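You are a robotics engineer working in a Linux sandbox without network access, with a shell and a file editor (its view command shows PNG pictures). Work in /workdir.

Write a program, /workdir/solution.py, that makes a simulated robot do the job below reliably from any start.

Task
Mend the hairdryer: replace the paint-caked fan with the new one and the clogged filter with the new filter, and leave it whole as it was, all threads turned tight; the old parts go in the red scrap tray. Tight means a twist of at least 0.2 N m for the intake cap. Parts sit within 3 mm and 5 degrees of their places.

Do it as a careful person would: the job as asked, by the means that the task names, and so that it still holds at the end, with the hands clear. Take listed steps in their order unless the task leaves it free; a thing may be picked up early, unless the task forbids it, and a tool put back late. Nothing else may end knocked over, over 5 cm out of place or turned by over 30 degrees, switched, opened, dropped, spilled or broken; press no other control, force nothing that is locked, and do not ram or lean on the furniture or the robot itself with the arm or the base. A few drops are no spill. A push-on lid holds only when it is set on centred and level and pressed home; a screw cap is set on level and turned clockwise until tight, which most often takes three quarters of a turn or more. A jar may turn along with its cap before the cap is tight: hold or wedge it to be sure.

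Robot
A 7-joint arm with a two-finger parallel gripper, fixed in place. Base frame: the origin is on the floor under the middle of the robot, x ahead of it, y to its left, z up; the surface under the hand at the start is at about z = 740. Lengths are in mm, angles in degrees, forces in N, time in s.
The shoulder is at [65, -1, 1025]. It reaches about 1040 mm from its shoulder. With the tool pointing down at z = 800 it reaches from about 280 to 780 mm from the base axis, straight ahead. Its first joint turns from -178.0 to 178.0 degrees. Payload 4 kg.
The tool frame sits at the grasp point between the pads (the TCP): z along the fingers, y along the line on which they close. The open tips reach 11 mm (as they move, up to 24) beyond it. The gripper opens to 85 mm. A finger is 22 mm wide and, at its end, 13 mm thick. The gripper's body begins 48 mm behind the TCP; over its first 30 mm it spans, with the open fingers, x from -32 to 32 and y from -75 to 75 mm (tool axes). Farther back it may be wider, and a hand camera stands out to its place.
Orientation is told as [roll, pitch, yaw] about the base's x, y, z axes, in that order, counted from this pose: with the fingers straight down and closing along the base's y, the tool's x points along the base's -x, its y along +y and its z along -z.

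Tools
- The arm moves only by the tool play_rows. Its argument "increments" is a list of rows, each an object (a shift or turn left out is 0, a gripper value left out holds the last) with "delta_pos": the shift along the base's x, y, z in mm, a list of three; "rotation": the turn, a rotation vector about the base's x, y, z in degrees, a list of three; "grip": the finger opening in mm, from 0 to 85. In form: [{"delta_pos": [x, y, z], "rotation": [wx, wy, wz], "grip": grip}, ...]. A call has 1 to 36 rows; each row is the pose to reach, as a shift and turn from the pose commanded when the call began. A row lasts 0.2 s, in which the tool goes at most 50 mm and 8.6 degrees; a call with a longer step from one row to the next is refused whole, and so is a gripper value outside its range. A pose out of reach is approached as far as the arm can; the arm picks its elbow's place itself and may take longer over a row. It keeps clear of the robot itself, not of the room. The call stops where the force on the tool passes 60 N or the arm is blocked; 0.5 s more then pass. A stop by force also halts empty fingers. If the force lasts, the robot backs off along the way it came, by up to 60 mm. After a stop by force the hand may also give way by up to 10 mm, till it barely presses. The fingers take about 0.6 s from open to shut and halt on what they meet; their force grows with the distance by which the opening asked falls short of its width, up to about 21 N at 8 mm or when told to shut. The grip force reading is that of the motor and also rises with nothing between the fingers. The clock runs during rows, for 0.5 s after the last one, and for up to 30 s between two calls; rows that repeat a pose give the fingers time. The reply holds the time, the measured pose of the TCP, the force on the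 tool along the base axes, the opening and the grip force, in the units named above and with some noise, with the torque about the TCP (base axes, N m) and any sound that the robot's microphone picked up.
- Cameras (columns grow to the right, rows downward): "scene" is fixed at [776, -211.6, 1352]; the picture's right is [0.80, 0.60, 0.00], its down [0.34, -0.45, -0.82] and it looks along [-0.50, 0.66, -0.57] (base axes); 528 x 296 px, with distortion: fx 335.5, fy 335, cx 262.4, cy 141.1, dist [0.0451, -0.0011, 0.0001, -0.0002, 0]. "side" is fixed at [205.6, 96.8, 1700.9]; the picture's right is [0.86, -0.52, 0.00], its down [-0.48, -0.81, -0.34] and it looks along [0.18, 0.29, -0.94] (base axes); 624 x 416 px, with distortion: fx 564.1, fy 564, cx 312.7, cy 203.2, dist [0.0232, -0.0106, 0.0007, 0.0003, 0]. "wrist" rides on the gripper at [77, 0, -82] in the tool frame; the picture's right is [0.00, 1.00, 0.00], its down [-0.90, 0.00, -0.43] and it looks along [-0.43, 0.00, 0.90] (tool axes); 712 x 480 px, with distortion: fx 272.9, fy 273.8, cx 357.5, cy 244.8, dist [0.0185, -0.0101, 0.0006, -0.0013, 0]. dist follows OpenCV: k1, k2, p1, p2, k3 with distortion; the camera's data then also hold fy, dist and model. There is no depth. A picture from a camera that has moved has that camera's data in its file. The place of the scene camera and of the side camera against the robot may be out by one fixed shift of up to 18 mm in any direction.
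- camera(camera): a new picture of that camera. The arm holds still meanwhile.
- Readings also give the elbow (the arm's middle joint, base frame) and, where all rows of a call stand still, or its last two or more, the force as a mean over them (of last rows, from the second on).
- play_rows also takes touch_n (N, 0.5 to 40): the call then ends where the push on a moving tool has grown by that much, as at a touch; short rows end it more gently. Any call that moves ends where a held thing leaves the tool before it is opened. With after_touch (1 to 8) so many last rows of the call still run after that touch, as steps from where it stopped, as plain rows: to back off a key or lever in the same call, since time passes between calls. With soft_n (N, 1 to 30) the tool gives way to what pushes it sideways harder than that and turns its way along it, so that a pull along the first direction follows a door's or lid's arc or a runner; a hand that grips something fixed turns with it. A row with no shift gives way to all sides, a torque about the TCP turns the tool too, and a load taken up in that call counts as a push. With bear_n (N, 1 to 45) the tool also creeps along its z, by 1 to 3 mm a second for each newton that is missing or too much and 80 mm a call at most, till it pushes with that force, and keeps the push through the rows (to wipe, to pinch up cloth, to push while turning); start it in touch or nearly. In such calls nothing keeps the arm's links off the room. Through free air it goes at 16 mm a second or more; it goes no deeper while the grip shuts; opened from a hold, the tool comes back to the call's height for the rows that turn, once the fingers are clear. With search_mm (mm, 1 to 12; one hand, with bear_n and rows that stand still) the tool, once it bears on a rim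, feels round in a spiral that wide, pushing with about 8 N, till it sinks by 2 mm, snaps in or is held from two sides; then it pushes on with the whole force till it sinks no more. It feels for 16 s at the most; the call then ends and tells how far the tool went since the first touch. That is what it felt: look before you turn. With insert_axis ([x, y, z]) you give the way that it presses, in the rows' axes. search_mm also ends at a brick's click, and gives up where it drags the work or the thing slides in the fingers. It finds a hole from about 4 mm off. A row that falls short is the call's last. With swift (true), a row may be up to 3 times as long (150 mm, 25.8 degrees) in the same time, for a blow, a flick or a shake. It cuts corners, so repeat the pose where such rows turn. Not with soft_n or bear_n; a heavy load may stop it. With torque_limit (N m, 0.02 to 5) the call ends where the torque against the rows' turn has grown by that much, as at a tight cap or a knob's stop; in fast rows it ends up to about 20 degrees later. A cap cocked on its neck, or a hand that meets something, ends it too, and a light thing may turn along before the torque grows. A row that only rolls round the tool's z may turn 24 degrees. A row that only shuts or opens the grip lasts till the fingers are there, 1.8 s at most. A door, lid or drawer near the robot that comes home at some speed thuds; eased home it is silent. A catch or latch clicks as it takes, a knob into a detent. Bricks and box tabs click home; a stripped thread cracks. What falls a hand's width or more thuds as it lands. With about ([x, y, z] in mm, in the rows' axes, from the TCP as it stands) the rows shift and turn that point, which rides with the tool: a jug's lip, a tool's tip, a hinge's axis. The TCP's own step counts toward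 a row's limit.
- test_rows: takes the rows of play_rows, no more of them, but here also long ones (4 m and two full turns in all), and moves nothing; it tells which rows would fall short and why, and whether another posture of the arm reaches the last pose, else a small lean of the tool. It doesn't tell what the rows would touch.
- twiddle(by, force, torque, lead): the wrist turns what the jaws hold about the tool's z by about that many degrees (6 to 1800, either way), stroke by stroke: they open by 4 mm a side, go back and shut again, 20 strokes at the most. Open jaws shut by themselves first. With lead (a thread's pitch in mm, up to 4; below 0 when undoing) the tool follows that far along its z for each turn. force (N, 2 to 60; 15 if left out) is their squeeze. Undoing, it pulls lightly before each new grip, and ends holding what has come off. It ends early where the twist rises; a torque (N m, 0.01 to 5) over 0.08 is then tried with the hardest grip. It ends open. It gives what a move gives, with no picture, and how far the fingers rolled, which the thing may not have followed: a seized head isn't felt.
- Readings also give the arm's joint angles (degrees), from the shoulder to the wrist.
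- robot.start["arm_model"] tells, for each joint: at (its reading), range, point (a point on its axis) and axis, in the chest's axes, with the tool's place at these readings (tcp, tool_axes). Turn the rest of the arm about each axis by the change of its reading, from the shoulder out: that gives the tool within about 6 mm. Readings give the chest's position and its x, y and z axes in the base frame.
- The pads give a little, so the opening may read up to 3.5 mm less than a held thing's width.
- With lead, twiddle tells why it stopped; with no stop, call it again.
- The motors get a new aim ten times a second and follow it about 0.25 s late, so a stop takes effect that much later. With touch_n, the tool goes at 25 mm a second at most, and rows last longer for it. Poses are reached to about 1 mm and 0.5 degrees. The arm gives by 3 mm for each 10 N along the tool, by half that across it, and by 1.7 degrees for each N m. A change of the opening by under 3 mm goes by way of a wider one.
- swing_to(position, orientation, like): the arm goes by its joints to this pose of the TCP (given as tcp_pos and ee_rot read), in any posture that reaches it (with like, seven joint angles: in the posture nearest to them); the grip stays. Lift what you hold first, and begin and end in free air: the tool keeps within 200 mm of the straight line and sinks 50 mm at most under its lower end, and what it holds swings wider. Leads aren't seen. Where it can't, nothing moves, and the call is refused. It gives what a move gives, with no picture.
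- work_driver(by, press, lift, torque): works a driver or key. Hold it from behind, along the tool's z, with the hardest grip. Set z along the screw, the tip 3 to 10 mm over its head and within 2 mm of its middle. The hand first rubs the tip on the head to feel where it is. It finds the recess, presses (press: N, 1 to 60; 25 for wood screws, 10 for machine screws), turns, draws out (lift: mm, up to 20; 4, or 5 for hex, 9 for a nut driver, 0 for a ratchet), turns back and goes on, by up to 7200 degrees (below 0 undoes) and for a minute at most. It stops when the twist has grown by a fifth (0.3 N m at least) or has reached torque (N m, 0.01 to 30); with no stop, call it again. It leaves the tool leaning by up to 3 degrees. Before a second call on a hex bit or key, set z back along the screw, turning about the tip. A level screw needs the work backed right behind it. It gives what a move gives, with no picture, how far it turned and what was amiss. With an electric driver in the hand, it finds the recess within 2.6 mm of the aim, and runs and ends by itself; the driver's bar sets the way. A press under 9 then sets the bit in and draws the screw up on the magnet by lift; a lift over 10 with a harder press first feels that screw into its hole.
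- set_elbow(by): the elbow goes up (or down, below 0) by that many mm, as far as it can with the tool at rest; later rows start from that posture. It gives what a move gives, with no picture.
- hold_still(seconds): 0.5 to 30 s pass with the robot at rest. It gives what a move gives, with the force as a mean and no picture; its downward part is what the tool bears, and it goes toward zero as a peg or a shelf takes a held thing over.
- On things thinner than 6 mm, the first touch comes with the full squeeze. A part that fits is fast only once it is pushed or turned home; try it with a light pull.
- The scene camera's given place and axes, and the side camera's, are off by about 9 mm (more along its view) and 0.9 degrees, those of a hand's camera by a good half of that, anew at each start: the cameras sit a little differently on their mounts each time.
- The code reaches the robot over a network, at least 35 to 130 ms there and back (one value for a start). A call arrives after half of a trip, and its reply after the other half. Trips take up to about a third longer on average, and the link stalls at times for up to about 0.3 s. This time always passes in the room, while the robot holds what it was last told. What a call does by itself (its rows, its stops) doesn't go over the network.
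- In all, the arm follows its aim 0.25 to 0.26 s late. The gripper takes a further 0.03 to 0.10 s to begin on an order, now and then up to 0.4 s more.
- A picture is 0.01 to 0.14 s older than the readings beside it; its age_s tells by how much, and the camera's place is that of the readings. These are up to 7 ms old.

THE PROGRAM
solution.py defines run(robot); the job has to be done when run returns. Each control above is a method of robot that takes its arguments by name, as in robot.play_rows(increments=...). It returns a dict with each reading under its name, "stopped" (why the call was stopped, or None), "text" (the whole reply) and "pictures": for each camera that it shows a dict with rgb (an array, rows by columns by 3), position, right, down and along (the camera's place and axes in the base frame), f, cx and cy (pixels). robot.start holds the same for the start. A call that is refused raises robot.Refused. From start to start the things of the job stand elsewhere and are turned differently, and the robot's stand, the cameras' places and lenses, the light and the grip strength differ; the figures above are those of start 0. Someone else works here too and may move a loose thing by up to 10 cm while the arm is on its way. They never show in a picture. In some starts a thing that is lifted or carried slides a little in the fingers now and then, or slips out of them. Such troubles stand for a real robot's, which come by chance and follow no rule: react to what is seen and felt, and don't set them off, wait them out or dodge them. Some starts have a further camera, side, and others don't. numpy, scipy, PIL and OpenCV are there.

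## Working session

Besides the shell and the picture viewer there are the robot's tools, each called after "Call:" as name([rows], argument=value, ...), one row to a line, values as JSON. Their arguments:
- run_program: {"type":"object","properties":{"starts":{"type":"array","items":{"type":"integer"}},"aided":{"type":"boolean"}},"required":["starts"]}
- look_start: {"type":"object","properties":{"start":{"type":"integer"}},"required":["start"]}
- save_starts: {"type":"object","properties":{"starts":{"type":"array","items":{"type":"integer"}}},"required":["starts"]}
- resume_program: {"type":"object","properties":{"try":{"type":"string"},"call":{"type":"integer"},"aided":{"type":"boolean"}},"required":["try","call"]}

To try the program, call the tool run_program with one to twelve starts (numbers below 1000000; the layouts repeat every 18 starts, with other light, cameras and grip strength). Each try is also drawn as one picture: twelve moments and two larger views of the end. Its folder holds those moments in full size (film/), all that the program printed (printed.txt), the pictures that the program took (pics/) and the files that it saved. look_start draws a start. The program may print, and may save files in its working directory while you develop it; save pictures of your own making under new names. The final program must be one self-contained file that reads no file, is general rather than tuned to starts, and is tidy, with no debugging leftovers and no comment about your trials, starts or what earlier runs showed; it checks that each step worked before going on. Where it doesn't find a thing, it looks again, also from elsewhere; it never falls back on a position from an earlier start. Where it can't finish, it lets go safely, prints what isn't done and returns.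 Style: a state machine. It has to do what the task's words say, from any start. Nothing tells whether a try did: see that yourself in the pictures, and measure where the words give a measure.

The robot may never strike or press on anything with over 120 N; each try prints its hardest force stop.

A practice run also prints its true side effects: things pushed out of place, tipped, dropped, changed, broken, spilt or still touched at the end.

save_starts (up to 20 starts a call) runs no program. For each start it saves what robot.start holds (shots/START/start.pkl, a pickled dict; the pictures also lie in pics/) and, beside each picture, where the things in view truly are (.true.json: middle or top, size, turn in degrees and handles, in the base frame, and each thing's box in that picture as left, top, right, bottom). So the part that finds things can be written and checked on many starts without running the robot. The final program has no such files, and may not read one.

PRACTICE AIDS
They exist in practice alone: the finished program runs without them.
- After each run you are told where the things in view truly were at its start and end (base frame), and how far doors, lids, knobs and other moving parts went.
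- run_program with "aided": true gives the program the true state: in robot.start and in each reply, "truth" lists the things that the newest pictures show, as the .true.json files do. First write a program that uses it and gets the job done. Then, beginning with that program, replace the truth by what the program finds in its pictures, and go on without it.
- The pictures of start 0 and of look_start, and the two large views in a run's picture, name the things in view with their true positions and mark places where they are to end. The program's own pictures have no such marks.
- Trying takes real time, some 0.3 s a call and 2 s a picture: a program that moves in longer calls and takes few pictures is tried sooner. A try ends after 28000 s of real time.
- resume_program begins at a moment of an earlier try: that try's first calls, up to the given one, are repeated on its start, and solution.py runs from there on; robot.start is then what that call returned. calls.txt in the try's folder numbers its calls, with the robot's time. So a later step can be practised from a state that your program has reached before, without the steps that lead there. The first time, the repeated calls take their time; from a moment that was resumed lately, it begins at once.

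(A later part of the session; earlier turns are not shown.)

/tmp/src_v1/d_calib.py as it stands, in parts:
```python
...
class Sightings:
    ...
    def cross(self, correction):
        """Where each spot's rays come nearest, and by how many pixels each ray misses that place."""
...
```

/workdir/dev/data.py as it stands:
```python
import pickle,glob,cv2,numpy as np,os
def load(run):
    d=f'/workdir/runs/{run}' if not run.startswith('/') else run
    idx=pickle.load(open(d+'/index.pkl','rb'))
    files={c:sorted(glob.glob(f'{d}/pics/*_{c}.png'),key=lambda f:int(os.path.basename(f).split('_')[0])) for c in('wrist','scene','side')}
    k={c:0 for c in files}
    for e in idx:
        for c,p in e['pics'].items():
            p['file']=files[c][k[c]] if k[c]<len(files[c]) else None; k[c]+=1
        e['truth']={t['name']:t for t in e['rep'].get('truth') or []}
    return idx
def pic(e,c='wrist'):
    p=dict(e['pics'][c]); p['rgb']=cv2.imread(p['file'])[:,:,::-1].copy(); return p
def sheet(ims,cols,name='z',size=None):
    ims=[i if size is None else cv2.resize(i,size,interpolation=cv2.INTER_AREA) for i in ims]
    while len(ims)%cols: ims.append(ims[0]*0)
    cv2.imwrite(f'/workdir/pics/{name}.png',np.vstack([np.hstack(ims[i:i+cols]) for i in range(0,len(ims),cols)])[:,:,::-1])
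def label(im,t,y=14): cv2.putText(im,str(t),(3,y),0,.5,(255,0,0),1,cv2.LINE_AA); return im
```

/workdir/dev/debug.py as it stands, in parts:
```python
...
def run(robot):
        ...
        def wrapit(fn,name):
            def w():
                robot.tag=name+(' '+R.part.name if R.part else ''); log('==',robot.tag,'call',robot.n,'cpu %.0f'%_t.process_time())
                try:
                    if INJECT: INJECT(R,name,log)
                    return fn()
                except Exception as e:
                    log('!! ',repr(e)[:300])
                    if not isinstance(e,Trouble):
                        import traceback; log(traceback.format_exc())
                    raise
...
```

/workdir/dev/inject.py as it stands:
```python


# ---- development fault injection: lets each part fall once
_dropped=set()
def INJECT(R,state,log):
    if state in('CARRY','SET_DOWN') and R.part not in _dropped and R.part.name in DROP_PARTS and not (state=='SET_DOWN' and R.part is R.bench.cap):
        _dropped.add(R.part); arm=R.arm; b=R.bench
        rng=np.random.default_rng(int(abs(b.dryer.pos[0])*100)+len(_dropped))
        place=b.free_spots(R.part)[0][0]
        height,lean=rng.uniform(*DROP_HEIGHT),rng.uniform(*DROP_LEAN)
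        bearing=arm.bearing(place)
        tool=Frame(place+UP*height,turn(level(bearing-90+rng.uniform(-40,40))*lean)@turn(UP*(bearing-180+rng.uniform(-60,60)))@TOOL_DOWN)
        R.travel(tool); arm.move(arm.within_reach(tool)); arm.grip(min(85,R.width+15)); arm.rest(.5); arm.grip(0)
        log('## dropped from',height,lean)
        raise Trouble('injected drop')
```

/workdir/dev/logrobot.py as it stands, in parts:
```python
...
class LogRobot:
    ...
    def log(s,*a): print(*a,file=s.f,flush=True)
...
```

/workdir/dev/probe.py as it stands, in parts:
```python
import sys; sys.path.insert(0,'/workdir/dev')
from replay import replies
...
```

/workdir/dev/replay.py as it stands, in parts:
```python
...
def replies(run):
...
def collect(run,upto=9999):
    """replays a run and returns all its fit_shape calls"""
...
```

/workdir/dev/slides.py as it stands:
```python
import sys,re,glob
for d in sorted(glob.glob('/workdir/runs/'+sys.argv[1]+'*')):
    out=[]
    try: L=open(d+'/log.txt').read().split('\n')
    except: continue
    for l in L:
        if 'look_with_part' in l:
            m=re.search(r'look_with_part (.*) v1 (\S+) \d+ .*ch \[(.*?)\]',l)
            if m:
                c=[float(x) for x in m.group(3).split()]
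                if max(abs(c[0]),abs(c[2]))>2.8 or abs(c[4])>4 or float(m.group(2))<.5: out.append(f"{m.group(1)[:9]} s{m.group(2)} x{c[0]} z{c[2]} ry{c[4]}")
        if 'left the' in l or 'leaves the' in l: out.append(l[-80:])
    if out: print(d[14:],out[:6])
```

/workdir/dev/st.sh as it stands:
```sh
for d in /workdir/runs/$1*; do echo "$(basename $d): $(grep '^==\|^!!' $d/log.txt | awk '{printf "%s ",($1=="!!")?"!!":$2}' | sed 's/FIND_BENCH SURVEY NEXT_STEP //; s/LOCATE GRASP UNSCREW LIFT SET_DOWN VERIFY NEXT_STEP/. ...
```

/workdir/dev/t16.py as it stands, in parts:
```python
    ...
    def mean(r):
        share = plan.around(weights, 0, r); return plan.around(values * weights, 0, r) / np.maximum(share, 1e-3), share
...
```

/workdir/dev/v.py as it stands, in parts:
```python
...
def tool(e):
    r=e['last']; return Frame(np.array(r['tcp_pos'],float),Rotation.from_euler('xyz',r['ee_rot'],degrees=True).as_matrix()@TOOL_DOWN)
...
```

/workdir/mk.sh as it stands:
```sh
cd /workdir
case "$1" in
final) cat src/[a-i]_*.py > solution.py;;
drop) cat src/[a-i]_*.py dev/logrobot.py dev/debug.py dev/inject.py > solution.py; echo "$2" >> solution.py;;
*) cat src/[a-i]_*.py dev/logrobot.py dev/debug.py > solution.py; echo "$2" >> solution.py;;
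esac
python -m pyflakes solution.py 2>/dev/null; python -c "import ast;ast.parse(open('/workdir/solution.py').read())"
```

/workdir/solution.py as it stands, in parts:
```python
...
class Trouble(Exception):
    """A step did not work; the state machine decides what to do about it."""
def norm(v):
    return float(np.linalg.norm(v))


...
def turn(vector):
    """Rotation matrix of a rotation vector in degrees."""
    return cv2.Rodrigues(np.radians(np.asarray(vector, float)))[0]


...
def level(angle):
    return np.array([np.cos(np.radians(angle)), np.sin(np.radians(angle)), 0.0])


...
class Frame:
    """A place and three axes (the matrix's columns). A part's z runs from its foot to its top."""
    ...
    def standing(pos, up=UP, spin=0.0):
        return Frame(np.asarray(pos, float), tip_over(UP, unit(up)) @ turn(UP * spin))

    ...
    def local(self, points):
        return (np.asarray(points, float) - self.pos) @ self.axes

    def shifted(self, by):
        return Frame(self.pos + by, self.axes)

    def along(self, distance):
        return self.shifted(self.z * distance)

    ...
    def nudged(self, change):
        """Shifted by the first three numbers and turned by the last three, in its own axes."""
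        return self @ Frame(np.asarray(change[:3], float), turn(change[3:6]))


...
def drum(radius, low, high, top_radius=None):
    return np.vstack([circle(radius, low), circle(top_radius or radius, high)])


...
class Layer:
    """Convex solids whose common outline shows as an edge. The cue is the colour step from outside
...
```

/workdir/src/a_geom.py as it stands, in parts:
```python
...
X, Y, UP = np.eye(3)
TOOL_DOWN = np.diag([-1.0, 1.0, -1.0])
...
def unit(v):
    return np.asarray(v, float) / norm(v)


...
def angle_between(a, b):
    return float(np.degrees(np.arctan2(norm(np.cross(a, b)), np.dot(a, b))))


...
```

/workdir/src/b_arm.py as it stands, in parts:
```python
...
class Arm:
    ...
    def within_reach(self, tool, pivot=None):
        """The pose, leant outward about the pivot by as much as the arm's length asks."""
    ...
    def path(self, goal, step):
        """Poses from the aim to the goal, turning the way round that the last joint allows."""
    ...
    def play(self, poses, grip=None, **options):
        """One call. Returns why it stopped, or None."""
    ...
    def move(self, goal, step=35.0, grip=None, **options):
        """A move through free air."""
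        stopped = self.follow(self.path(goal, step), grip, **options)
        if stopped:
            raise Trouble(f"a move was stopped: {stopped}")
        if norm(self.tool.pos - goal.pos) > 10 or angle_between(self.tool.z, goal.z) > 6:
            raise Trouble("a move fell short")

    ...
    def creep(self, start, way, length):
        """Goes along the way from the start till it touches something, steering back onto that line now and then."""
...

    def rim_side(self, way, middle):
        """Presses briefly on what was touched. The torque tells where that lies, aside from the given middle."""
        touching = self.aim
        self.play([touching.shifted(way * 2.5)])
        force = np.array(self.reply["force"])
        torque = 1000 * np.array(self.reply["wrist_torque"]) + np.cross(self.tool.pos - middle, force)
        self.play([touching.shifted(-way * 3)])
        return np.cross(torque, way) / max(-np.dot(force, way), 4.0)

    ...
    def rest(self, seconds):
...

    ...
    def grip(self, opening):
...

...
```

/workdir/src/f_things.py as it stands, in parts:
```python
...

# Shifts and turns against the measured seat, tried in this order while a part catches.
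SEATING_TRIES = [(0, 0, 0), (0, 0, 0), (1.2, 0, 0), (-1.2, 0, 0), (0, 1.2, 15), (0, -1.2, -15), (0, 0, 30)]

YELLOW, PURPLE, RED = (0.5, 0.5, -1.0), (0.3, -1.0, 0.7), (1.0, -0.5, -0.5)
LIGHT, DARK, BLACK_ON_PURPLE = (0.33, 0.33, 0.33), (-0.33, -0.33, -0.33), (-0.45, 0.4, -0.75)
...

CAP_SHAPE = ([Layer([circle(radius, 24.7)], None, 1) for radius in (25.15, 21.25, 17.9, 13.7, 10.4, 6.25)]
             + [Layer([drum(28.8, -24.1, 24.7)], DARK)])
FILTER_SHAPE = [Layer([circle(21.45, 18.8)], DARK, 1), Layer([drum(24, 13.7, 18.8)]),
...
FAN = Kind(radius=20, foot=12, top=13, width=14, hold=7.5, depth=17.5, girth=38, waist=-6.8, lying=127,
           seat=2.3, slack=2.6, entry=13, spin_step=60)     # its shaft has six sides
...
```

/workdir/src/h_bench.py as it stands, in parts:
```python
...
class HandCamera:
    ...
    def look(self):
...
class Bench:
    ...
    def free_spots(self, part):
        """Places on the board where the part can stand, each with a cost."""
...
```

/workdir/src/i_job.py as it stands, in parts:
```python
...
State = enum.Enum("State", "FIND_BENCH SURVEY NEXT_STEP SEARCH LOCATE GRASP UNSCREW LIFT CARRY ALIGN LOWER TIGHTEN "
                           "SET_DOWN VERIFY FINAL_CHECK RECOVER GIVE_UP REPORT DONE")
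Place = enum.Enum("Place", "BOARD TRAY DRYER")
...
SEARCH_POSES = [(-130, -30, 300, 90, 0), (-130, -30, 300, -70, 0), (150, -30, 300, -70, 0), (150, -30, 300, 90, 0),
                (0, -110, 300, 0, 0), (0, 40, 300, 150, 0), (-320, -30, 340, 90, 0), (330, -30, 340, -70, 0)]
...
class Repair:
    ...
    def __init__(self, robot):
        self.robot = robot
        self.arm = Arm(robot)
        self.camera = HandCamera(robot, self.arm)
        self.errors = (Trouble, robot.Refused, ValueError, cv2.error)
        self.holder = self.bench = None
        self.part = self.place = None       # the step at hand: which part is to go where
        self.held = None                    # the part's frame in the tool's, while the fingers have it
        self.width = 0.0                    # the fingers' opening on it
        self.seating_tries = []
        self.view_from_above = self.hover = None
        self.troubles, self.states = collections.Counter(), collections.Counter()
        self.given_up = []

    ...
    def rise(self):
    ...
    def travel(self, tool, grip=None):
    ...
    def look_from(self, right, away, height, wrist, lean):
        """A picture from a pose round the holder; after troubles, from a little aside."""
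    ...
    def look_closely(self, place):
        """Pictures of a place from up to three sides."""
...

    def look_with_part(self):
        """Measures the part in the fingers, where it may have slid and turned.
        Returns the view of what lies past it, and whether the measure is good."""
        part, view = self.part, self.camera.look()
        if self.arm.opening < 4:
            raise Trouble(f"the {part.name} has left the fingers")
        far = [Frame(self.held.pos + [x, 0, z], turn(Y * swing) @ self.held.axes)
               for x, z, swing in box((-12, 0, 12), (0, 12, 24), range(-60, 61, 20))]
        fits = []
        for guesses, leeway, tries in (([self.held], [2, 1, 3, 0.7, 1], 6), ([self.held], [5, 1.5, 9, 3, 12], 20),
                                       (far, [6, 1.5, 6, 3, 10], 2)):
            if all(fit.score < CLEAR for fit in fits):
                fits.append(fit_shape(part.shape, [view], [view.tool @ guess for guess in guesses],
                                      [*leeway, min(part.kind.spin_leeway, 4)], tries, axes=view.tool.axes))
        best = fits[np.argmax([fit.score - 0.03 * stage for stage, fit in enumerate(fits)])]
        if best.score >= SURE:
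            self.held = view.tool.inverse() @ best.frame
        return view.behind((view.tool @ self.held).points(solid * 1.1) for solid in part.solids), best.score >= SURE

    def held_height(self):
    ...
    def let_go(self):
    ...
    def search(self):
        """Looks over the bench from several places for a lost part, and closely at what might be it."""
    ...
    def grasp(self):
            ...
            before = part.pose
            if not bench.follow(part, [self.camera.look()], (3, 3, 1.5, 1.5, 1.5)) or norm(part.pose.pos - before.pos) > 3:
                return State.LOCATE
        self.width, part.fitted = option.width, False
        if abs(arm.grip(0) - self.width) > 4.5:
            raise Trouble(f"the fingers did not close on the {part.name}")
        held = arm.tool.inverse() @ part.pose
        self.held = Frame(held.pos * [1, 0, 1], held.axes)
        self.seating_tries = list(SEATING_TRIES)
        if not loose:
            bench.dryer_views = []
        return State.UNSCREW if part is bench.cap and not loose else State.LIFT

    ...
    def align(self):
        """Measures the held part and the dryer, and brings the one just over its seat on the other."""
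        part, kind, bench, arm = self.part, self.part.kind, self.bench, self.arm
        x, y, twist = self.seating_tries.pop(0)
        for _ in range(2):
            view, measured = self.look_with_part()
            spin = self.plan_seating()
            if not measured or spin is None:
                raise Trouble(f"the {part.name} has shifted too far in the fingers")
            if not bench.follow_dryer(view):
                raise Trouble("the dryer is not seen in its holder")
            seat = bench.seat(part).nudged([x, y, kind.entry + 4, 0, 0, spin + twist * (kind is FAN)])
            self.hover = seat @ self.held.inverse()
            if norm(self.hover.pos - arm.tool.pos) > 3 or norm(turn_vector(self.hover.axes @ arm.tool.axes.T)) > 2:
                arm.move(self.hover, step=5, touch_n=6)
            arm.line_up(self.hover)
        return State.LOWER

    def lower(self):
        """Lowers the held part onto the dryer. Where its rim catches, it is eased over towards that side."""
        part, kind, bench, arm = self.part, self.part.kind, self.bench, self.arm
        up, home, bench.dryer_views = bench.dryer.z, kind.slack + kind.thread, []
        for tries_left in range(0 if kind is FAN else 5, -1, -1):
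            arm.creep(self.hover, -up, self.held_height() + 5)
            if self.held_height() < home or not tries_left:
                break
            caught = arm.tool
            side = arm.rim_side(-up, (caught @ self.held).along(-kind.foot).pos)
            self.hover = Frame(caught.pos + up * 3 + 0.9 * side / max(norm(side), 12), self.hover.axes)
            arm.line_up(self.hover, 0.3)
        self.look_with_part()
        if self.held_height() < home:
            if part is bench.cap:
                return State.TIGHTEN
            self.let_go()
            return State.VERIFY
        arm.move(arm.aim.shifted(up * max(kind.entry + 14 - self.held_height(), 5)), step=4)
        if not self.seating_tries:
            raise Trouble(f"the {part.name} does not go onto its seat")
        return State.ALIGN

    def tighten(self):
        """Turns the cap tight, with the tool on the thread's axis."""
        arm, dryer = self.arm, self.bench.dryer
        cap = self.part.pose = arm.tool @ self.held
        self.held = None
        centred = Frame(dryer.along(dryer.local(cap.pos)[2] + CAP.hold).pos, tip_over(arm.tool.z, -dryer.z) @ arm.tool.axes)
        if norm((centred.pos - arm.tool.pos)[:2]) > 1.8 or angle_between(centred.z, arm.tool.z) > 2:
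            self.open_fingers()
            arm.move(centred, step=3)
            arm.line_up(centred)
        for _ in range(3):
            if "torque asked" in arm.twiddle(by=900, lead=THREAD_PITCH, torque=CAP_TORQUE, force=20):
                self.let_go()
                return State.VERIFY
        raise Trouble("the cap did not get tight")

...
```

```bash
cd /workdir && sh dev/st.sh 021; python dev/slides.py 021; for s in 121 122 123 124; do awk '/^== /{st=$2; if(st=="LOWER")printf "\n  %s: ",$4} st=="LOWER" && /side/{printf "S%s ", substr($0,index($0,"] [")+2)} st=="LOWER" && /touch$/{t=1} st=="LOWER" && /height/{ if(t){printf "h%s%s%s%s ",$2,$4,$5,$6}; t=0}' runs/021_start$s/log.txt; done; echo; grep -B22 -A3 -m1 '^!!' runs/021_start123/log.txt | grep -v CAM | sed 's/, /,/g' | cut -c1-160;  grep -B3 -A24 -m1 '^!!' runs/021_start124/log.txt | grep -v 'CAM\|play \[.\]' | sed 's/, /,/g' | cut -c1-160
```

```text
021_start121: . . . + + LGL CARRY ALIGN LOWER ALIGN LOWER TIGHTEN VERIFY > end 
021_start122: . . . LGL CARRY ALIGN LOWER ALIGN LOWER VERIFY > + + end 
021_start123: . . . LOCATE GRASP !! RECOVER > LOCATE LGL CARRY ALIGN LOWER ALIGN LOWER VERIFY > + LGL CARRY ALIGN LOWER ALIGN LOWER TIGHTEN VERIFY > end 
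021_start124: . . . LGL CARRY !! RECOVER > SEARCH > + + + end 
021_start121 ['new fan s0.92 x0.1 z3.8 ry-0.1']
021_start124 [' row 8: the held thing left the tool; the commanded pose is now the measured one', "ow 8: the held thing left the tool; the commanded pose is now the measured one')"]

  fan: 
  filter: S[-19.2 -11.9] S[ 0.2 18.3] S[  3.5 -21.9] 
  cap: S[  7.9 -16. ] S[ 0.1 -6. ] S[-13.1  -0.5] S[-13.2   4.9] S[-0.6 -7.4] 
  cap: 
  fan: 
  fan: 
  filter: S[ -1.8 -16.5] S[ -9.  -15.5] S[ -0.1 -11. ] 
  cap: S[  5.1 -29.6] S[-13.2 -14.2] S[-11.3  -8.4] 
  fan: 
  fan: 
  filter: S[-7.4 -6.3] 
  cap: S[ 6.1 -2.9] S[15.2 -8.7] S[ 22.2 -13.8] S[ 21.3 -16.8] S[ 1.1 -9. ] 
  cap: 
  fan: 
  filter: S[-12.9  -4.3] 
  cap: S[ 18.3 -23.4] S[ -7.1 -23.3] 
61 play [7] t=190.7 p=[584.2,241.3,833.4] r=[-0.1,0.3,-164.6] F=[-0.4,-0.1,0.4] w=13.6 j4=74.8 j7=-8.9 
62 play {'n': 7,'touch_n': 3} t=192.7 p=[585.5,241.1,798.1] r=[-0.1,0.2,-164.6] F=[0.3,-0.2,0.0] w=13.6 j4=76.0 j7=-8.8 
63 play {'n': 13,'touch_n': 2.5} t=194.8 p=[585.4,241.2,787.3] r=[-0.1,0.3,-164.6] F=[-0.1,0.5,0.0] w=13.6 j4=76.5 j7=-8.8 stopped in row 8: the force on the to
64 play [1] t=195.8 p=[585.6,240.1,787.1] r=[-0.1,0.3,-164.6] F=[0.05,-0.07,-0.04] w=24.3 j4=76.5 j7=-8.7 
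65 play [4] t=197.2 p=[585.2,240.3,831.9] r=[-0.1,0.3,-164.6] F=[-0.1,0.6,-0.6] w=24.3 j4=74.8 j7=-8.8 
== VERIFY paint-caked fan call 65 cpu 45
    fit follow paint-caked fan v1 0.86 93 [584.7 241.1 761.5] tilt 1.1/21 ch [-0.2  0.8  0.2 -1.3  0.2  0.5] TRUE [586.0,241.0,763.0] 0
== NEXT_STEP paint-caked fan call 66 cpu 46
== LOCATE new fan call 66 cpu 46
67 play [6] t=200.6 p=[585.0,241.1,968.4] r=[-0.1,0.3,-164.6] F=[0.1,-0.2,-0.2] w=24.3 j4=63.1 j7=-9.0 
68 play [9] t=202.9 p=[316.0,393.7,968.1] r=[0.2,1.1,-115.6] F=[-0.3,0.6,-0.2] w=36.4 j4=89.0 j7=0.9 
    fit follow new fan v1 0.94 56 [314.8 392.  757.6] tilt 1.1/-117 ch [-0.7  0.  -0.3 -0.1  0.  -0.1] TRUE [316.0,392.0,759.0] 0
== GRASP new fan call 69 cpu 47
70 play [1] t=205.1 p=[316.8,393.4,967.8] r=[0.0,1.1,-115.8] F=[0.2,-0.8,-0.5] w=36.4 j4=88.9 j7=1.0 
71 play [4] t=206.5 p=[314.4,394.4,829.9] r=[0.0,1.0,-115.7] F=[-0.3,-0.6,-0.9] w=36.4 j4=100.0 j7=-2.7 
    fit follow new fan v1 0.94 91 [314.7 391.6 757.4] tilt 0.2/160 ch [-0.2 -0.4 -0.2 -0.9  0.6  0. ] TRUE [316.0,392.0,759.0] 0
    fit follow new fan v2 0.92 147 [314.7 391.8 757.8] tilt 0.6/-156 ch [ 0.1  0.2  0.5  0.2 -0.4  0.1] TRUE [316.0,392.0,759.0] 0
73 play [1] t=209.6 p=[314.2,394.3,820.7] r=[0.3,0.6,-115.7] F=[-0.8,0.3,0.3] w=36.4 j4=100.1 j7=-3.2 
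74 play {'n': 8,'touch_n': 5} t=211.6 p=[315.5,393.8,794.5] r=[0.3,0.6,-115.8] F=[-0.1,0.0,-0.1] w=36.4 j4=101.2 j7=-3.8 stopped in row 7: the force on the tool
!!  Trouble('the fingers met something on the way to the new fan')
== RECOVER new fan call 74 cpu 51
75 hold {'seconds': 1.0} t=213.1 p=[315.4,393.8,794.5] r=[0.3,0.6,-115.8] F=[0.14,-0.02,0.4] w=36.4 j4=101.2 j7=-3.8 
76 play [1] t=213.9 p=[315.4,393.8,794.5] r=[0.3,0.6,-115.8] F=[-0.12,0.09,0.38] w=36.4 j4=101.2 j7=-3.8 
== CARRY new fan call 85 cpu 50
!!  Trouble('a move was stopped: stopped in row 8: the held thing left the tool; the commanded pose is now the measured one')
== RECOVER new fan call 86 cpu 50
87 hold {'seconds': 1.0} t=227.8 p=[232.4,661.7,943.7] r=[1.3,3.1,-89.8] F=[-0.08,0.1,-0.23] w=0.0 j4=33.7 j7=11.5 
== NEXT_STEP new fan call 89 cpu 50
== SEARCH new fan call 89 cpu 50
90 play [13] t=233.0 p=[172.1,715.2,1080.9] r=[20.1,-0.1,-8.9] F=[0.1,0.0,0.1] w=85.0 j4=31.0 j7=84.3 
    fit stance new fan v1 0.87 40 [228.6 663.9 756. ] tilt 177.2/160 ch [  2.8   1.    2.4  -1.3   2.5 -15.3] TRUE [233.0,663.0,759.0] 0
    fit fit_on_seat new fan v1 0.00 0 [449.  557.8 902. ] tilt 1.8/-50 ch [0. 0. 0. 0. 0. 0.] TRUE [233.0,663.0,759.0] 0
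    fit find_on_dryer new fan v1 0.00 0 [449.1 557.7 907. ] tilt 1.8/-50 ch [0. 0. 0. 0. 0. 0.] TRUE [233.0,663.0,759.0] 0
92 play [22] t=260.4 p=[237.8,655.9,997.5] r=[-5.0,2.0,-166.7] F=[0.6,-0.1,0.2] w=85.0 j4=31.1 j7=-61.0 
97 play [17] t=269.4 p=[235.5,690.3,968.1] r=[0.2,7.9,-104.1] F=[0.3,-0.3,0.5] w=85.0 j4=27.2 j7=-1.7 
101 play [17] t=276.5 p=[185.1,652.5,968.1] r=[0.0,0.0,15.7] F=[0.1,-0.1,-0.4] w=85.0 j4=29.1 j7=110.8 
    fit stance new fan v4 0.90 247 [232.9 662.2 756.3] tilt 0.4/164 ch [ 4.4 -1.7 -1.1 -0.2 -0.4 15.1] TRUE [233.0,663.0,759.0] 0
```

```bash
cd /workdir && python - <<'E'
import sys; sys.path.insert(0,'/workdir/dev')
from replay import *
import re
for run in ('021_start123','021_start121'):
  L=replies(run); txt=open(f'/workdir/runs/{run}/log.txt').read()
  seg=txt[txt.index('== LOWER intake cap'):]; seg=seg[:seg.index('== TIGHTEN')]
  lines=seg.split('\n')
  for i,l in enumerate(lines):
    if l.startswith('    side'):
        n=int(lines[i-2].split()[0]); r=L[n][2]; r0=L[n-1][2]
        print(n,'touch',r0['tcp_pos'],'press',np.array(r['tcp_pos'])-r0['tcp_pos'],'F',r['force'],'T',r['wrist_torque'],l.split(']')[0][8:])
    if 'look_with' in l or 'follow_dryer dryer v2' in l: print(l[8:150])
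  print([l[8:150] for l in txt.split('\n') if 'fit_on_seat new filter' in l][-1])
E
```

```text
190 touch [454.0, 416.0, 949.3] press [-0.1  0.1  0. ] F [-0.2, -0.4, 4.5] T [-0.04, 0.0, -0.05]  [ 2.2 -6.4 -0.2
198 touch [455.0, 416.4, 949.4] press [-0.9  0.1  0. ] F [-0.3, -0.5, 2.9] T [-0.08, -0.01, 0.01]  [  4.5 -17.   -0.5
206 touch [454.8, 415.1, 949.6] press [-0.4 -0.1 -0.1] F [-0.9, -0.3, 4.6] T [-0.12, 0.0, 0.04]  [  5.7 -25.5  -0.8
214 touch [455.7, 415.1, 949.1] press [0.1 0.1 0. ] F [-1.0, 0.2, 3.8] T [-0.1, 0.02, -0.01]  [  3.  -26.9  -0.7
222 touch [455.3, 413.7, 949.2] press [-0.6  0.  -0.1] F [-0.8, -1.4, 4.7] T [-0.07, 0.05, 0.0]  [-5.6 -7.1  0. 
look_with_part intake cap v1 0.74 550 [454.1 413.5 944.7] tilt 2.5/-37 ch [-0.   0.   0.   0.1  0.  -0. ] TRUE [455.0, 414.0, 945.0] 2
look_with_part intake cap v1 0.74 549 [454.9 412.  961.7] tilt 2.5/-36 ch [ 0.1  0.  -0.   0.  -0.  -0. ] TRUE [456.0, 413.0, 962.0] 2
look_with_part intake cap v1 0.75 549 [451.  414.8 951.1] tilt 2.2/-44 ch [-0.1 -0.   0.   0.  -0.  -0. ] TRUE [453.0, 416.0, 952.0] 2
follow_dryer dryer v2 0.70 434 [449.1 416.1 900.8] tilt 2.1/-44 ch [-0.   0.1  0.   0.1 -0.  -0.1] 
look_with_part intake cap v1 0.61 553 [449.6 416.2 905.2] tilt 2.3/-70 ch [ 1.   0.1 -0.4 -0.1  1.  -0. ] TRUE [450.0, 416.0, 906.0] 2
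look_with_part intake cap v1 0.61 555 [450.  416.5 905.4] tilt 2.5/-81 ch [ 1.5  0.1 -0.6 -0.1  1.5 -0. ] TRUE [450.0, 416.0, 906.0] 2
look_with_part intake cap v1 0.61 555 [450.  416.5 905.4] tilt 2.5/-81 ch [ 1.5  0.1 -0.6 -0.1  1.5 -0. ] TRUE [450.0, 416.0, 906.0] 2
fit_on_seat new filter v1 0.74 304 [450.4 416.7 903.3] tilt 2.0/-46 ch [ 0.1  0.2  0.2  0.3 -0.1  0. ] TRUE [451.0, 417.0, 903.0] 2
181 touch [523.6, 416.1, 948.7] press [0.  0.3 0. ] F [0.1, -0.5, 2.8] T [-0.08, 0.02, 0.0]  [ -5.8 -16.9  -0.1
189 touch [524.0, 415.2, 948.8] press [-0.2  0.1 -0.1] F [-1.6, -0.9, 3.1] T [-0.04, 0.06, 0.0]  [-4.2 -4.3  0. 
197 touch [523.6, 415.3, 948.8] press [-0.9  0.2 -0.2] F [0.2, 0.5, 3.4] T [0.05, 0.03, -0.03]  [-9.6  8.9  0.4
205 touch [521.9, 415.4, 948.8] press [-0.2  0.2 -0.2] F [-1.0, -0.8, 2.6] T [0.03, 0.05, -0.01]  [-5.8 12.8  0.4
213 touch [521.9, 417.4, 948.7] press [-0.1  0.4  0. ] F [-0.3, -0.8, 3.9] T [-0.04, 0.03, 0.01]  [-5.7 -4.8  0.1
look_with_part intake cap v1 0.83 722 [523.6 418.4 945.3] tilt 1.9/-36 ch [-0.  -0.   0.  -0.1  0.   0. ] TRUE [523.0, 417.0, 946.0] 2
look_with_part intake cap v1 0.82 722 [523.7 417.2 961.4] tilt 1.8/-38 ch [ 0.1 -0.  -0.  -0.   0.   0. ] TRUE [523.0, 416.0, 962.0] 2
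look_with_part intake cap v1 0.83 722 [522.  416.  951.2] tilt 1.8/-38 ch [-0.1 -0.   0.  -0.  -0.   0. ] TRUE [522.0, 415.0, 952.0] 2
follow_dryer dryer v2 0.74 474 [521.1 417.4 900.6] tilt 2.0/-44 ch [ 0.1  0.   0.   0.1  0.  -0.1] 
look_with_part intake cap v1 0.74 723 [522.4 417.4 907.7] tilt 1.9/-40 ch [ 0.2 -0.  -0.1 -0.   0.1 -0. ] TRUE [522.0, 417.0, 908.0] 2
fit_on_seat new filter v1 0.84 314 [522.1 418.5 902.9] tilt 2.1/-47 ch [ 0.  -0.  -0.3  0.3  0.2  0. ] TRUE [522.0, 417.0, 903.0] 2
```

```bash
cd /workdir && cat > dev/bias.py <<'E'
from replay import *
import re,sys
rows=[]
for d in sorted(sum([glob.glob(f'/workdir/runs/{p}*') for p in sys.argv[1:]],[])):
    run=os.path.basename(d); L=[x for x in replies(run) if isinstance(x[2],dict)]; lines=open(d+'/log.txt').read().split('\n'); st='';n=0; held=None
    for i,l in enumerate(lines):
        if l.startswith('=='): st=l.split()[1]; part=' '.join(l.split()[2:4]); k=0
        m=re.match(r'(\d+) CAM',l)
        if m: n=int(m.group(1)); held=None; k+=1 if st else 0
        if st not in('FIT_IN','ALIGN') or k!=2: continue
        m=re.search(r'fit (look_with_part|follow_dryer) .* v(\d) (\S+) \d+ \[(.*?)\] tilt (\S+)/(\S+)',l)
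        if not m: continue
        p=np.array(m.group(4).split(),float)
        if m.group(1)=='look_with_part': held=p; continue
        if 'fit' in lines[i+1][:8]: continue
        T={t['name']:np.array(t['centre']) for t in L[n][2]['truth'] if 'centre' in t}
        Tall={}
        for x in L[:n+1]:
            for t in x[2].get('truth') or []:
                if 'centre' in t: Tall[t['name']]=np.array(t['centre'])
        inner={'intake cap':'new filter','new filter':'new fan'}.get(part)
        if inner is None or part not in T or inner not in T or held is None: continue
        r=[x[2] for x in L[:n+1] if 'ee_rot' in x[2]][-1]
        A=Rotation.from_euler('xyz',r['ee_rot'],degrees=True).as_matrix()@TOOL_DOWN; ex=unit(A[:,0]*[1,1,0]); ey=np.cross(UP,ex)
        eh=held-T[part]; ed=p+UP*2.4-T[inner]; e=eh-ed
        rows.append((part,e@ex,e@ey,e[2],eh[2],ed[2],angle_between(A[:,2],-UP)))
for part in('new filter','intake cap'):
    a=np.array([r[1:] for r in rows if r[0]==part and r[-1]<8]); print(part,len(a),'mean',a.mean(0),'std',a.std(0))
E
cd dev && python bias.py 014 015 018 019 020 021
```

```text
new filter 39 mean [ 0.08 -0.12  0.64 -0.22 -0.86  2.22] std [0.53 0.53 0.39 0.46 0.45 1.12]
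intake cap 43 mean [-0.44 -0.07 -0.72 -0.58  0.13  2.02] std [0.51 0.44 0.3  0.61 0.55 0.39]
```

```bash
cd /workdir && python - <<'E'
p='/workdir/src/b_arm.py'; s=open(p).read()
s=s.replace('''        touching = self.aim
        self.play([touching.shifted(way * 2.5)])
        force = np.array(self.reply["force"])
        torque = 1000 * np.array(self.reply["wrist_torque"]) + np.cross(self.tool.pos - middle, force)
        self.play([touching.shifted(-way * 3)])
''','''        self.play([self.aim.shifted(way * 3.5)])
        force = np.array(self.reply["force"])
        torque = 1000 * np.array(self.reply["wrist_torque"]) + np.cross(self.tool.pos - middle, force)
''').replace("Presses briefly on what was touched.","Presses lightly on what was touched.")
open(p,'w').write(s)
p='/workdir/src/i_job.py'; s=open(p).read()
old=s[s.index("    def lower(self):"):s.index("    def tighten(self):")]
new='''    def lower(self):
        """Lowers the held part onto the dryer. Where it catches, it is lifted for a try further to that side."""
        part, kind, bench, arm = self.part, self.part.kind, self.bench, self.arm
        up, bench.dryer_views = bench.dryer.z, []
        arm.creep(self.hover, -up, kind.entry + 9)
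        self.look_with_part()
        if self.held_height() < kind.slack + kind.thread:
            if part is bench.cap:
                return State.TIGHTEN
            self.let_go()
            return State.VERIFY
        caught = arm.tool @ self.held
        side = arm.rim_side(-up, caught.along(-kind.foot).pos)
        seat = bench.seat(part)
        self.aside = (0.7 * seat.local(caught.pos) + side @ seat.axes / max(norm(side), 12))[:2]
        arm.move(arm.aim.shifted(up * max(kind.entry + 16 - self.held_height(), 8)), step=4)
        if not self.twists:
            raise Trouble(f"the {part.name} does not go onto its seat")
        return State.ALIGN

'''
s=s.replace(old,new)
s=s.replace("        x, y, twist = self.seating_tries.pop(0)\n","        twist = self.twists.pop(0) * (kind is FAN)\n")
s=s.replace("nudged([x, y, kind.entry + 4, 0, 0, spin + twist * (kind is FAN)])","nudged([*self.aside, kind.entry + 4, 0, 0, spin + twist])")
s=s.replace("        self.seating_tries = list(SEATING_TRIES)\n","        self.aside, self.twists = FIRST_ASIDE, list(SEATING_TWISTS)\n")
s=s.replace("        self.seating_tries = []\n        self.view_from_above = self.hover = None\n","        self.aside = self.twists = None     # against its measured seat, for the next tries at fitting it\n        self.hover = None                   # the tool's pose with the part just over that seat\n        self.view_from_above = None\n")
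open(p,'w').write(s)
p='/workdir/src/f_things.py'; s=open(p).read()
s=s.replace('''# Shifts and turns against the measured seat, tried in this order while a part catches.
SEATING_TRIES = [(0, 0, 0), (0, 0, 0), (1.2, 0, 0), (-1.2, 0, 0), (0, 1.2, 15), (0, -1.2, -15), (0, 0, 30)]
''','''SEATING_TWISTS = (0, 0, 0, 12, -12, 24, -24, 0)     # one for each try at fitting a part; they matter to the fan alone
FIRST_ASIDE = (0, 0)
''')
s=s.replace('''for radius in (25.15, 21.25, 17.9, 13.7, 10.4, 6.25)]
             + [Layer([drum(28.8, -24.1, 24.7)], DARK)])''','''for radius in (25.0, 21.12, 17.8, 13.62, 10.34, 6.21)]
             + [Layer([drum(28.63, -23.9, 24.7)], DARK)])''')
open(p,'w').write(s)
E
sed -i 's/LGL CARRY ALIGN/LGL CARRY ALIGN/' dev/st.sh; cat dev/inject.py | head -3; sed -n '/^def righting_grasps/,/^def slant/p' src/h_bench.py | head -3
cat > dev/collect.py <<'E'


# ---- development data collection: lets every part fall, then takes pictures of where each came to lie
def INJECT(R,state,log):
    b=R.bench; arm=R.arm; robot=R.robot
    if state in('CARRY','SET_DOWN'):
        part=R.part
        rng=np.random.default_rng(int(abs(b.dryer.pos[0])*1000)+len(R.given_up))
        spots_=b.free_spots(part); place=spots_[rng.integers(len(spots_))][0]
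        if part.scrap and rng.random()<.6: place=b.dryer.pos*[1,1,0]+(b.tray.pos-b.dryer.pos)*[1,1,0]*rng.uniform(.1,1.1)+UP*b.floor
        height=rng.uniform(70,240)
        if norm((place-b.dryer.pos)[:2])<170: height=240
        R.travel(Frame(place,arm.aim.axes)); arm.move(arm.within_reach(Frame(place+UP*height,turn(level(rng.uniform(0,360))*rng.uniform(0,25))@arm.aim.axes)))
        arm.grip(min(85,R.width+15)); arm.rest(2); R.held=None; R.rise()
        log('## dropped',part.name,height); R.given_up.append(part); part.pose=None
        R.camera.look(); t=robot.truth.get(part.name)
        if t and t['centre'][2]<860: part.pose=Frame.standing(t['centre'])
        R._n=getattr(R,'_n',0)+1
        if R._n<5:
            R.part=[b.old_filter,b.old_fan,b.new_filter,b.new_fan][R._n-1]; R.place=Place.BOARD
            if R.part.pose is not None: raise _Next(State.LOCATE)
        log('## looks'); R.part=None
        for pose in SEARCH_POSES:
            try: R.look_from(*pose)
            except Trouble as e: log('##',e); arm.aim=arm.tool
        for part in b.parts:
            t=robot.truth.get(part.name)
            if t and t['centre'][2]>700:
                log('## close',part.name,t); part.pose=None; R.part=part
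                try: R.look_closely(np.array(t['centre']))
                except Trouble as e: log('##',e); arm.aim=arm.tool
                part.pose=Frame.standing(t['centre'])
        raise _Next(State.DONE)
class _Next(BaseException):
    def __init__(s,state): s.state=state
E
python - <<'E'
p='/workdir/dev/debug.py'; s=open(p).read()
s=s.replace("                except Exception as e:\n","                except BaseException as e:\n                    if hasattr(e,'state'): return e.state\n")
open(p,'w').write(s)
s=open('/workdir/mk.sh').read()
s=s.replace("drop) cat","collect) cat src/[a-i]_*.py dev/logrobot.py dev/debug.py dev/collect.py > solution.py;;\ndrop) cat")
open('/workdir/mk.sh','w').write(s)
E
sh mk.sh collect
```

```text
# ---- development fault injection: lets each part fall once
def righting_grasps(part):
    """Ways to close the fingers across a fallen part, with the tool leaning as far as it can towards the part's top."""
    kind = part.kind
```

Call:
run_program(starts=[130,131,132,133,134,135], aided=true)

```text
start 130: the program ran to its end; ended at 376 s after 177 calls; force stops 0; side effects: td old fan was dropped, not set down; picture: runs/022_start130/film.png
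truly, at the start (base frame, mm): new fan middle [223.0, 354.0, 759.0], turned 101.0 degrees; new filter middle [204.0, 587.0, 764.0], turned 114.0 degrees; intake cap middle [309.0, 417.0, 901.0], turned -45.0 degrees; clogged filter middle [309.0, 417.0, 903.0], turned -45.0 degrees; red scrap tray top [465.0, 260.0, 750.0], turned -45.0 degrees; scrap tray middle [465.0, 260.0, 757.0], turned -45.0 degrees; travel hairdryer middle [345.0, 381.0, 833.0], turned -45.0 degrees
truly, at the end (base frame, mm): new fan middle [265.0, 624.0, 759.0], turned 91.0 degrees; new filter middle [130.0, 481.0, 764.0], turned 116.0 degrees; intake cap middle [27.0, 553.0, 764.0], turned -111.0 degrees; paint-caked fan middle [321.0, 288.0, 759.0], turned -95.0 degrees; clogged filter middle [469.0, 258.0, 768.0], turned -50.0 degrees; red scrap tray top [465.0, 260.0, 750.0], turned -45.0 degrees; travel hairdryer middle [345.0, 381.0, 833.0], turned -45.0 degrees; iron holder middle [327.0, 398.0, 803.0], turned -45.0 degrees; repair board middle [331.0, 395.0, 743.0], turned -45.0 degrees; scrap tray middle [465.0, 260.0, 757.0], turned -45.0 degrees; hairdryer leaflet middle [526.0, 632.0, 873.0], turned -39.0 degrees
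calls 177 pics 44 t 375.8 cpu 43

start 131: the program ran to its end; ended at 379 s after 176 calls; force stops 0; side effects: td old filter was dropped, not set down; td old fan was dropped, not set down; picture: runs/022_start131/film.png
truly, at the start (base frame, mm): new fan middle [155.0, 471.0, 757.0], turned -82.0 degrees; new filter middle [349.0, 477.0, 764.0], turned -87.0 degrees; intake cap middle [379.0, 346.0, 901.0], turned -45.0 degrees; clogged filter middle [379.0, 346.0, 903.0], turned -45.0 degrees; red scrap tray top [536.0, 189.0, 750.0], turned -45.0 degrees; travel hairdryer middle [415.0, 310.0, 833.0], turned -45.0 degrees; iron holder middle [398.0, 327.0, 803.0], turned -45.0 degrees
truly, at the end (base frame, mm): new fan middle [321.0, 451.0, 759.0], turned 97.0 degrees; new filter middle [167.0, 560.0, 758.0], turned 172.0 degrees; intake cap middle [152.0, 625.0, 764.0], turned -101.0 degrees; paint-caked fan middle [267.0, 428.0, 759.0], turned -43.0 degrees; clogged filter middle [745.0, -217.0, 764.0], turned -41.0 degrees; red scrap tray top [536.0, 190.0, 750.0], turned -45.0 degrees; travel hairdryer middle [416.0, 311.0, 833.0], turned -44.0 degrees; iron holder middle [398.0, 327.0, 803.0], turned -45.0 degrees; repair board middle [402.0, 324.0, 743.0], turned -45.0 degrees; scrap tray middle [536.0, 190.0, 757.0], turned -45.0 degrees; hairdryer leaflet middle [640.0, 498.0, 873.0], turned -56.0 degrees
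calls 176 pics 44 t 378.6 cpu 50

start 132: the program ran to its end; ended at 368 s after 173 calls; force stops 0; side effects: none; picture: runs/022_start132/film.png
truly, at the start (base frame, mm): new fan middle [219.0, 359.0, 759.0], turned -127.0 degrees; new filter middle [218.0, 444.0, 764.0], turned 136.0 degrees; intake cap middle [344.0, 382.0, 901.0], turned -45.0 degrees; clogged filter middle [344.0, 382.0, 903.0], turned -45.0 degrees; red scrap tray top [501.0, 225.0, 750.0], turned -45.0 degrees; travel hairdryer middle [380.0, 346.0, 833.0], turned -45.0 degrees; iron holder middle [363.0, 363.0, 803.0], turned -45.0 degrees; repair board middle [366.0, 359.0, 743.0], turned -45.0 degrees; scrap tray middle [501.0, 225.0, 757.0], turned -45.0 degrees; hairdryer leaflet middle [528.0, 629.0, 873.0], turned -50.0 degrees
truly, at the end (base frame, mm): new fan middle [319.0, 258.0, 759.0], turned -143.0 degrees; new filter middle [135.0, 478.0, 764.0], turned 131.0 degrees; intake cap middle [107.0, 618.0, 769.0], turned 65.0 degrees; paint-caked fan middle [379.0, 340.0, 876.0], turned -43.0 degrees; clogged filter middle [240.0, 523.0, 764.0], turned -25.0 degrees; red scrap tray top [501.0, 225.0, 750.0], turned -45.0 degrees; travel hairdryer middle [380.0, 346.0, 833.0], turned -45.0 degrees; iron holder middle [363.0, 363.0, 803.0], turned -45.0 degrees; repair board middle [366.0, 359.0, 743.0], turned -45.0 degrees; scrap tray middle [501.0, 225.0, 757.0], turned -45.0 degrees; hairdryer leaflet middle [528.0, 629.0, 873.0], turned -50.0 degrees
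calls 173 pics 44 t 367.7 cpu 48

start 133: the program ran to its end; ended at 351 s after 156 calls; force stops 0; side effects: td old filter on the floor; td old filter was dropped, not set down; td old fan was dropped, not set down; picture: runs/022_start133/film.png
truly, at the start (base frame, mm): new fan middle [146.0, 441.0, 759.0], turned -9.0 degrees; new filter middle [272.0, 530.0, 764.0], turned -150.0 degrees; intake cap middle [309.0, 417.0, 901.0], turned -45.0 degrees; clogged filter middle [309.0, 417.0, 903.0], turned -45.0 degrees; red scrap tray top [465.0, 260.0, 750.0], turned -45.0 degrees; travel hairdryer middle [345.0, 381.0, 833.0], turned -45.0 degrees
truly, at the end (base frame, mm): new fan middle [189.0, 399.0, 759.0], turned -6.0 degrees; new filter middle [273.0, 598.0, 770.0], turned -111.0 degrees; intake cap middle [157.0, 508.0, 770.0], turned -132.0 degrees; paint-caked fan middle [259.0, 323.0, 759.0], turned -46.0 degrees; clogged filter middle [-199.0, -1145.0, 24.0], turned -125.0 degrees; red scrap tray top [465.0, 261.0, 750.0], turned -45.0 degrees; travel hairdryer middle [345.0, 381.0, 833.0], turned -44.0 degrees; iron holder middle [328.0, 398.0, 803.0], turned -45.0 degrees; repair board middle [331.0, 395.0, 743.0], turned -45.0 degrees; scrap tray middle [465.0, 261.0, 757.0], turned -45.0 degrees; hairdryer leaflet middle [505.0, 593.0, 873.0], turned -41.0 degrees
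calls 156 pics 41 t 350.8 cpu 46

start 134: the program ran to its end; ended at 354 s after 165 calls; force stops 0; side effects: td old filter was dropped, not set down; picture: runs/022_start134/film.png
truly, at the start (base frame, mm): new fan middle [245.0, 411.0, 759.0], turned -52.0 degrees; new filter middle [174.0, 458.0, 764.0], turned -63.0 degrees; intake cap middle [344.0, 452.0, 901.0], turned -45.0 degrees; clogged filter middle [344.0, 452.0, 903.0], turned -45.0 degrees; red scrap tray top [501.0, 296.0, 750.0], turned -45.0 degrees; travel hairdryer middle [380.0, 416.0, 833.0], turned -45.0 degrees; scrap tray middle [501.0, 296.0, 757.0], turned -45.0 degrees; iron holder middle [363.0, 433.0, 803.0], turned -45.0 degrees
truly, at the end (base frame, mm): new fan middle [247.0, 510.0, 759.0], turned -130.0 degrees; new filter middle [389.0, 310.0, 764.0], turned 45.0 degrees; intake cap middle [292.0, 619.0, 775.0], turned -50.0 degrees; paint-caked fan middle [200.0, 575.0, 759.0], turned -45.0 degrees; clogged filter middle [449.0, 360.0, 770.0], turned 45.0 degrees; red scrap tray top [501.0, 296.0, 750.0], turned -45.0 degrees; travel hairdryer middle [380.0, 417.0, 833.0], turned -44.0 degrees; iron holder middle [363.0, 433.0, 803.0], turned -45.0 degrees; repair board middle [366.0, 430.0, 743.0], turned -45.0 degrees
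calls 165 pics 44 t 354.1 cpu 48

start 135: the program ran to its end; ended at 306 s after 142 calls; force stops 0; side effects: td filter on the floor; td old filter on the floor; td old fan was dropped, not set down; td old filter was dropped, not set down; picture: runs/022_start135/film.png
truly, at the start (base frame, mm): new fan middle [381.0, 561.0, 759.0], turned 156.0 degrees; new filter middle [296.0, 484.0, 764.0], turned -1.0 degrees; intake cap middle [415.0, 452.0, 901.0], turned -45.0 degrees; clogged filter middle [415.0, 452.0, 903.0], turned -45.0 degrees; red scrap tray top [571.0, 296.0, 750.0], turned -45.0 degrees; scrap tray middle [571.0, 296.0, 757.0], turned -45.0 degrees; travel hairdryer middle [451.0, 416.0, 833.0], turned -45.0 degrees; iron holder middle [433.0, 433.0, 803.0], turned -45.0 degrees
truly, at the end (base frame, mm): new fan middle [255.0, 534.0, 759.0], turned 155.0 degrees; new filter middle [-564.0, 111.0, 18.0], turned 99.0 degrees; intake cap middle [254.0, 831.0, 764.0], turned 175.0 degrees; paint-caked fan middle [525.0, 384.0, 759.0], turned -51.0 degrees; clogged filter middle [-367.0, 319.0, 18.0], turned 65.0 degrees; red scrap tray top [571.0, 296.0, 750.0], turned -45.0 degrees; travel hairdryer middle [451.0, 417.0, 833.0], turned -44.0 degrees; iron holder middle [433.0, 433.0, 803.0], turned -45.0 degrees; repair board middle [437.0, 430.0, 743.0], turned -45.0 degrees; scrap tray middle [571.0, 296.0, 757.0], turned -45.0 degrees; hairdryer leaflet middle [622.0, 671.0, 873.0], turned -36.0 degrees
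calls 142 pics 38 t 305.6 cpu 45
```

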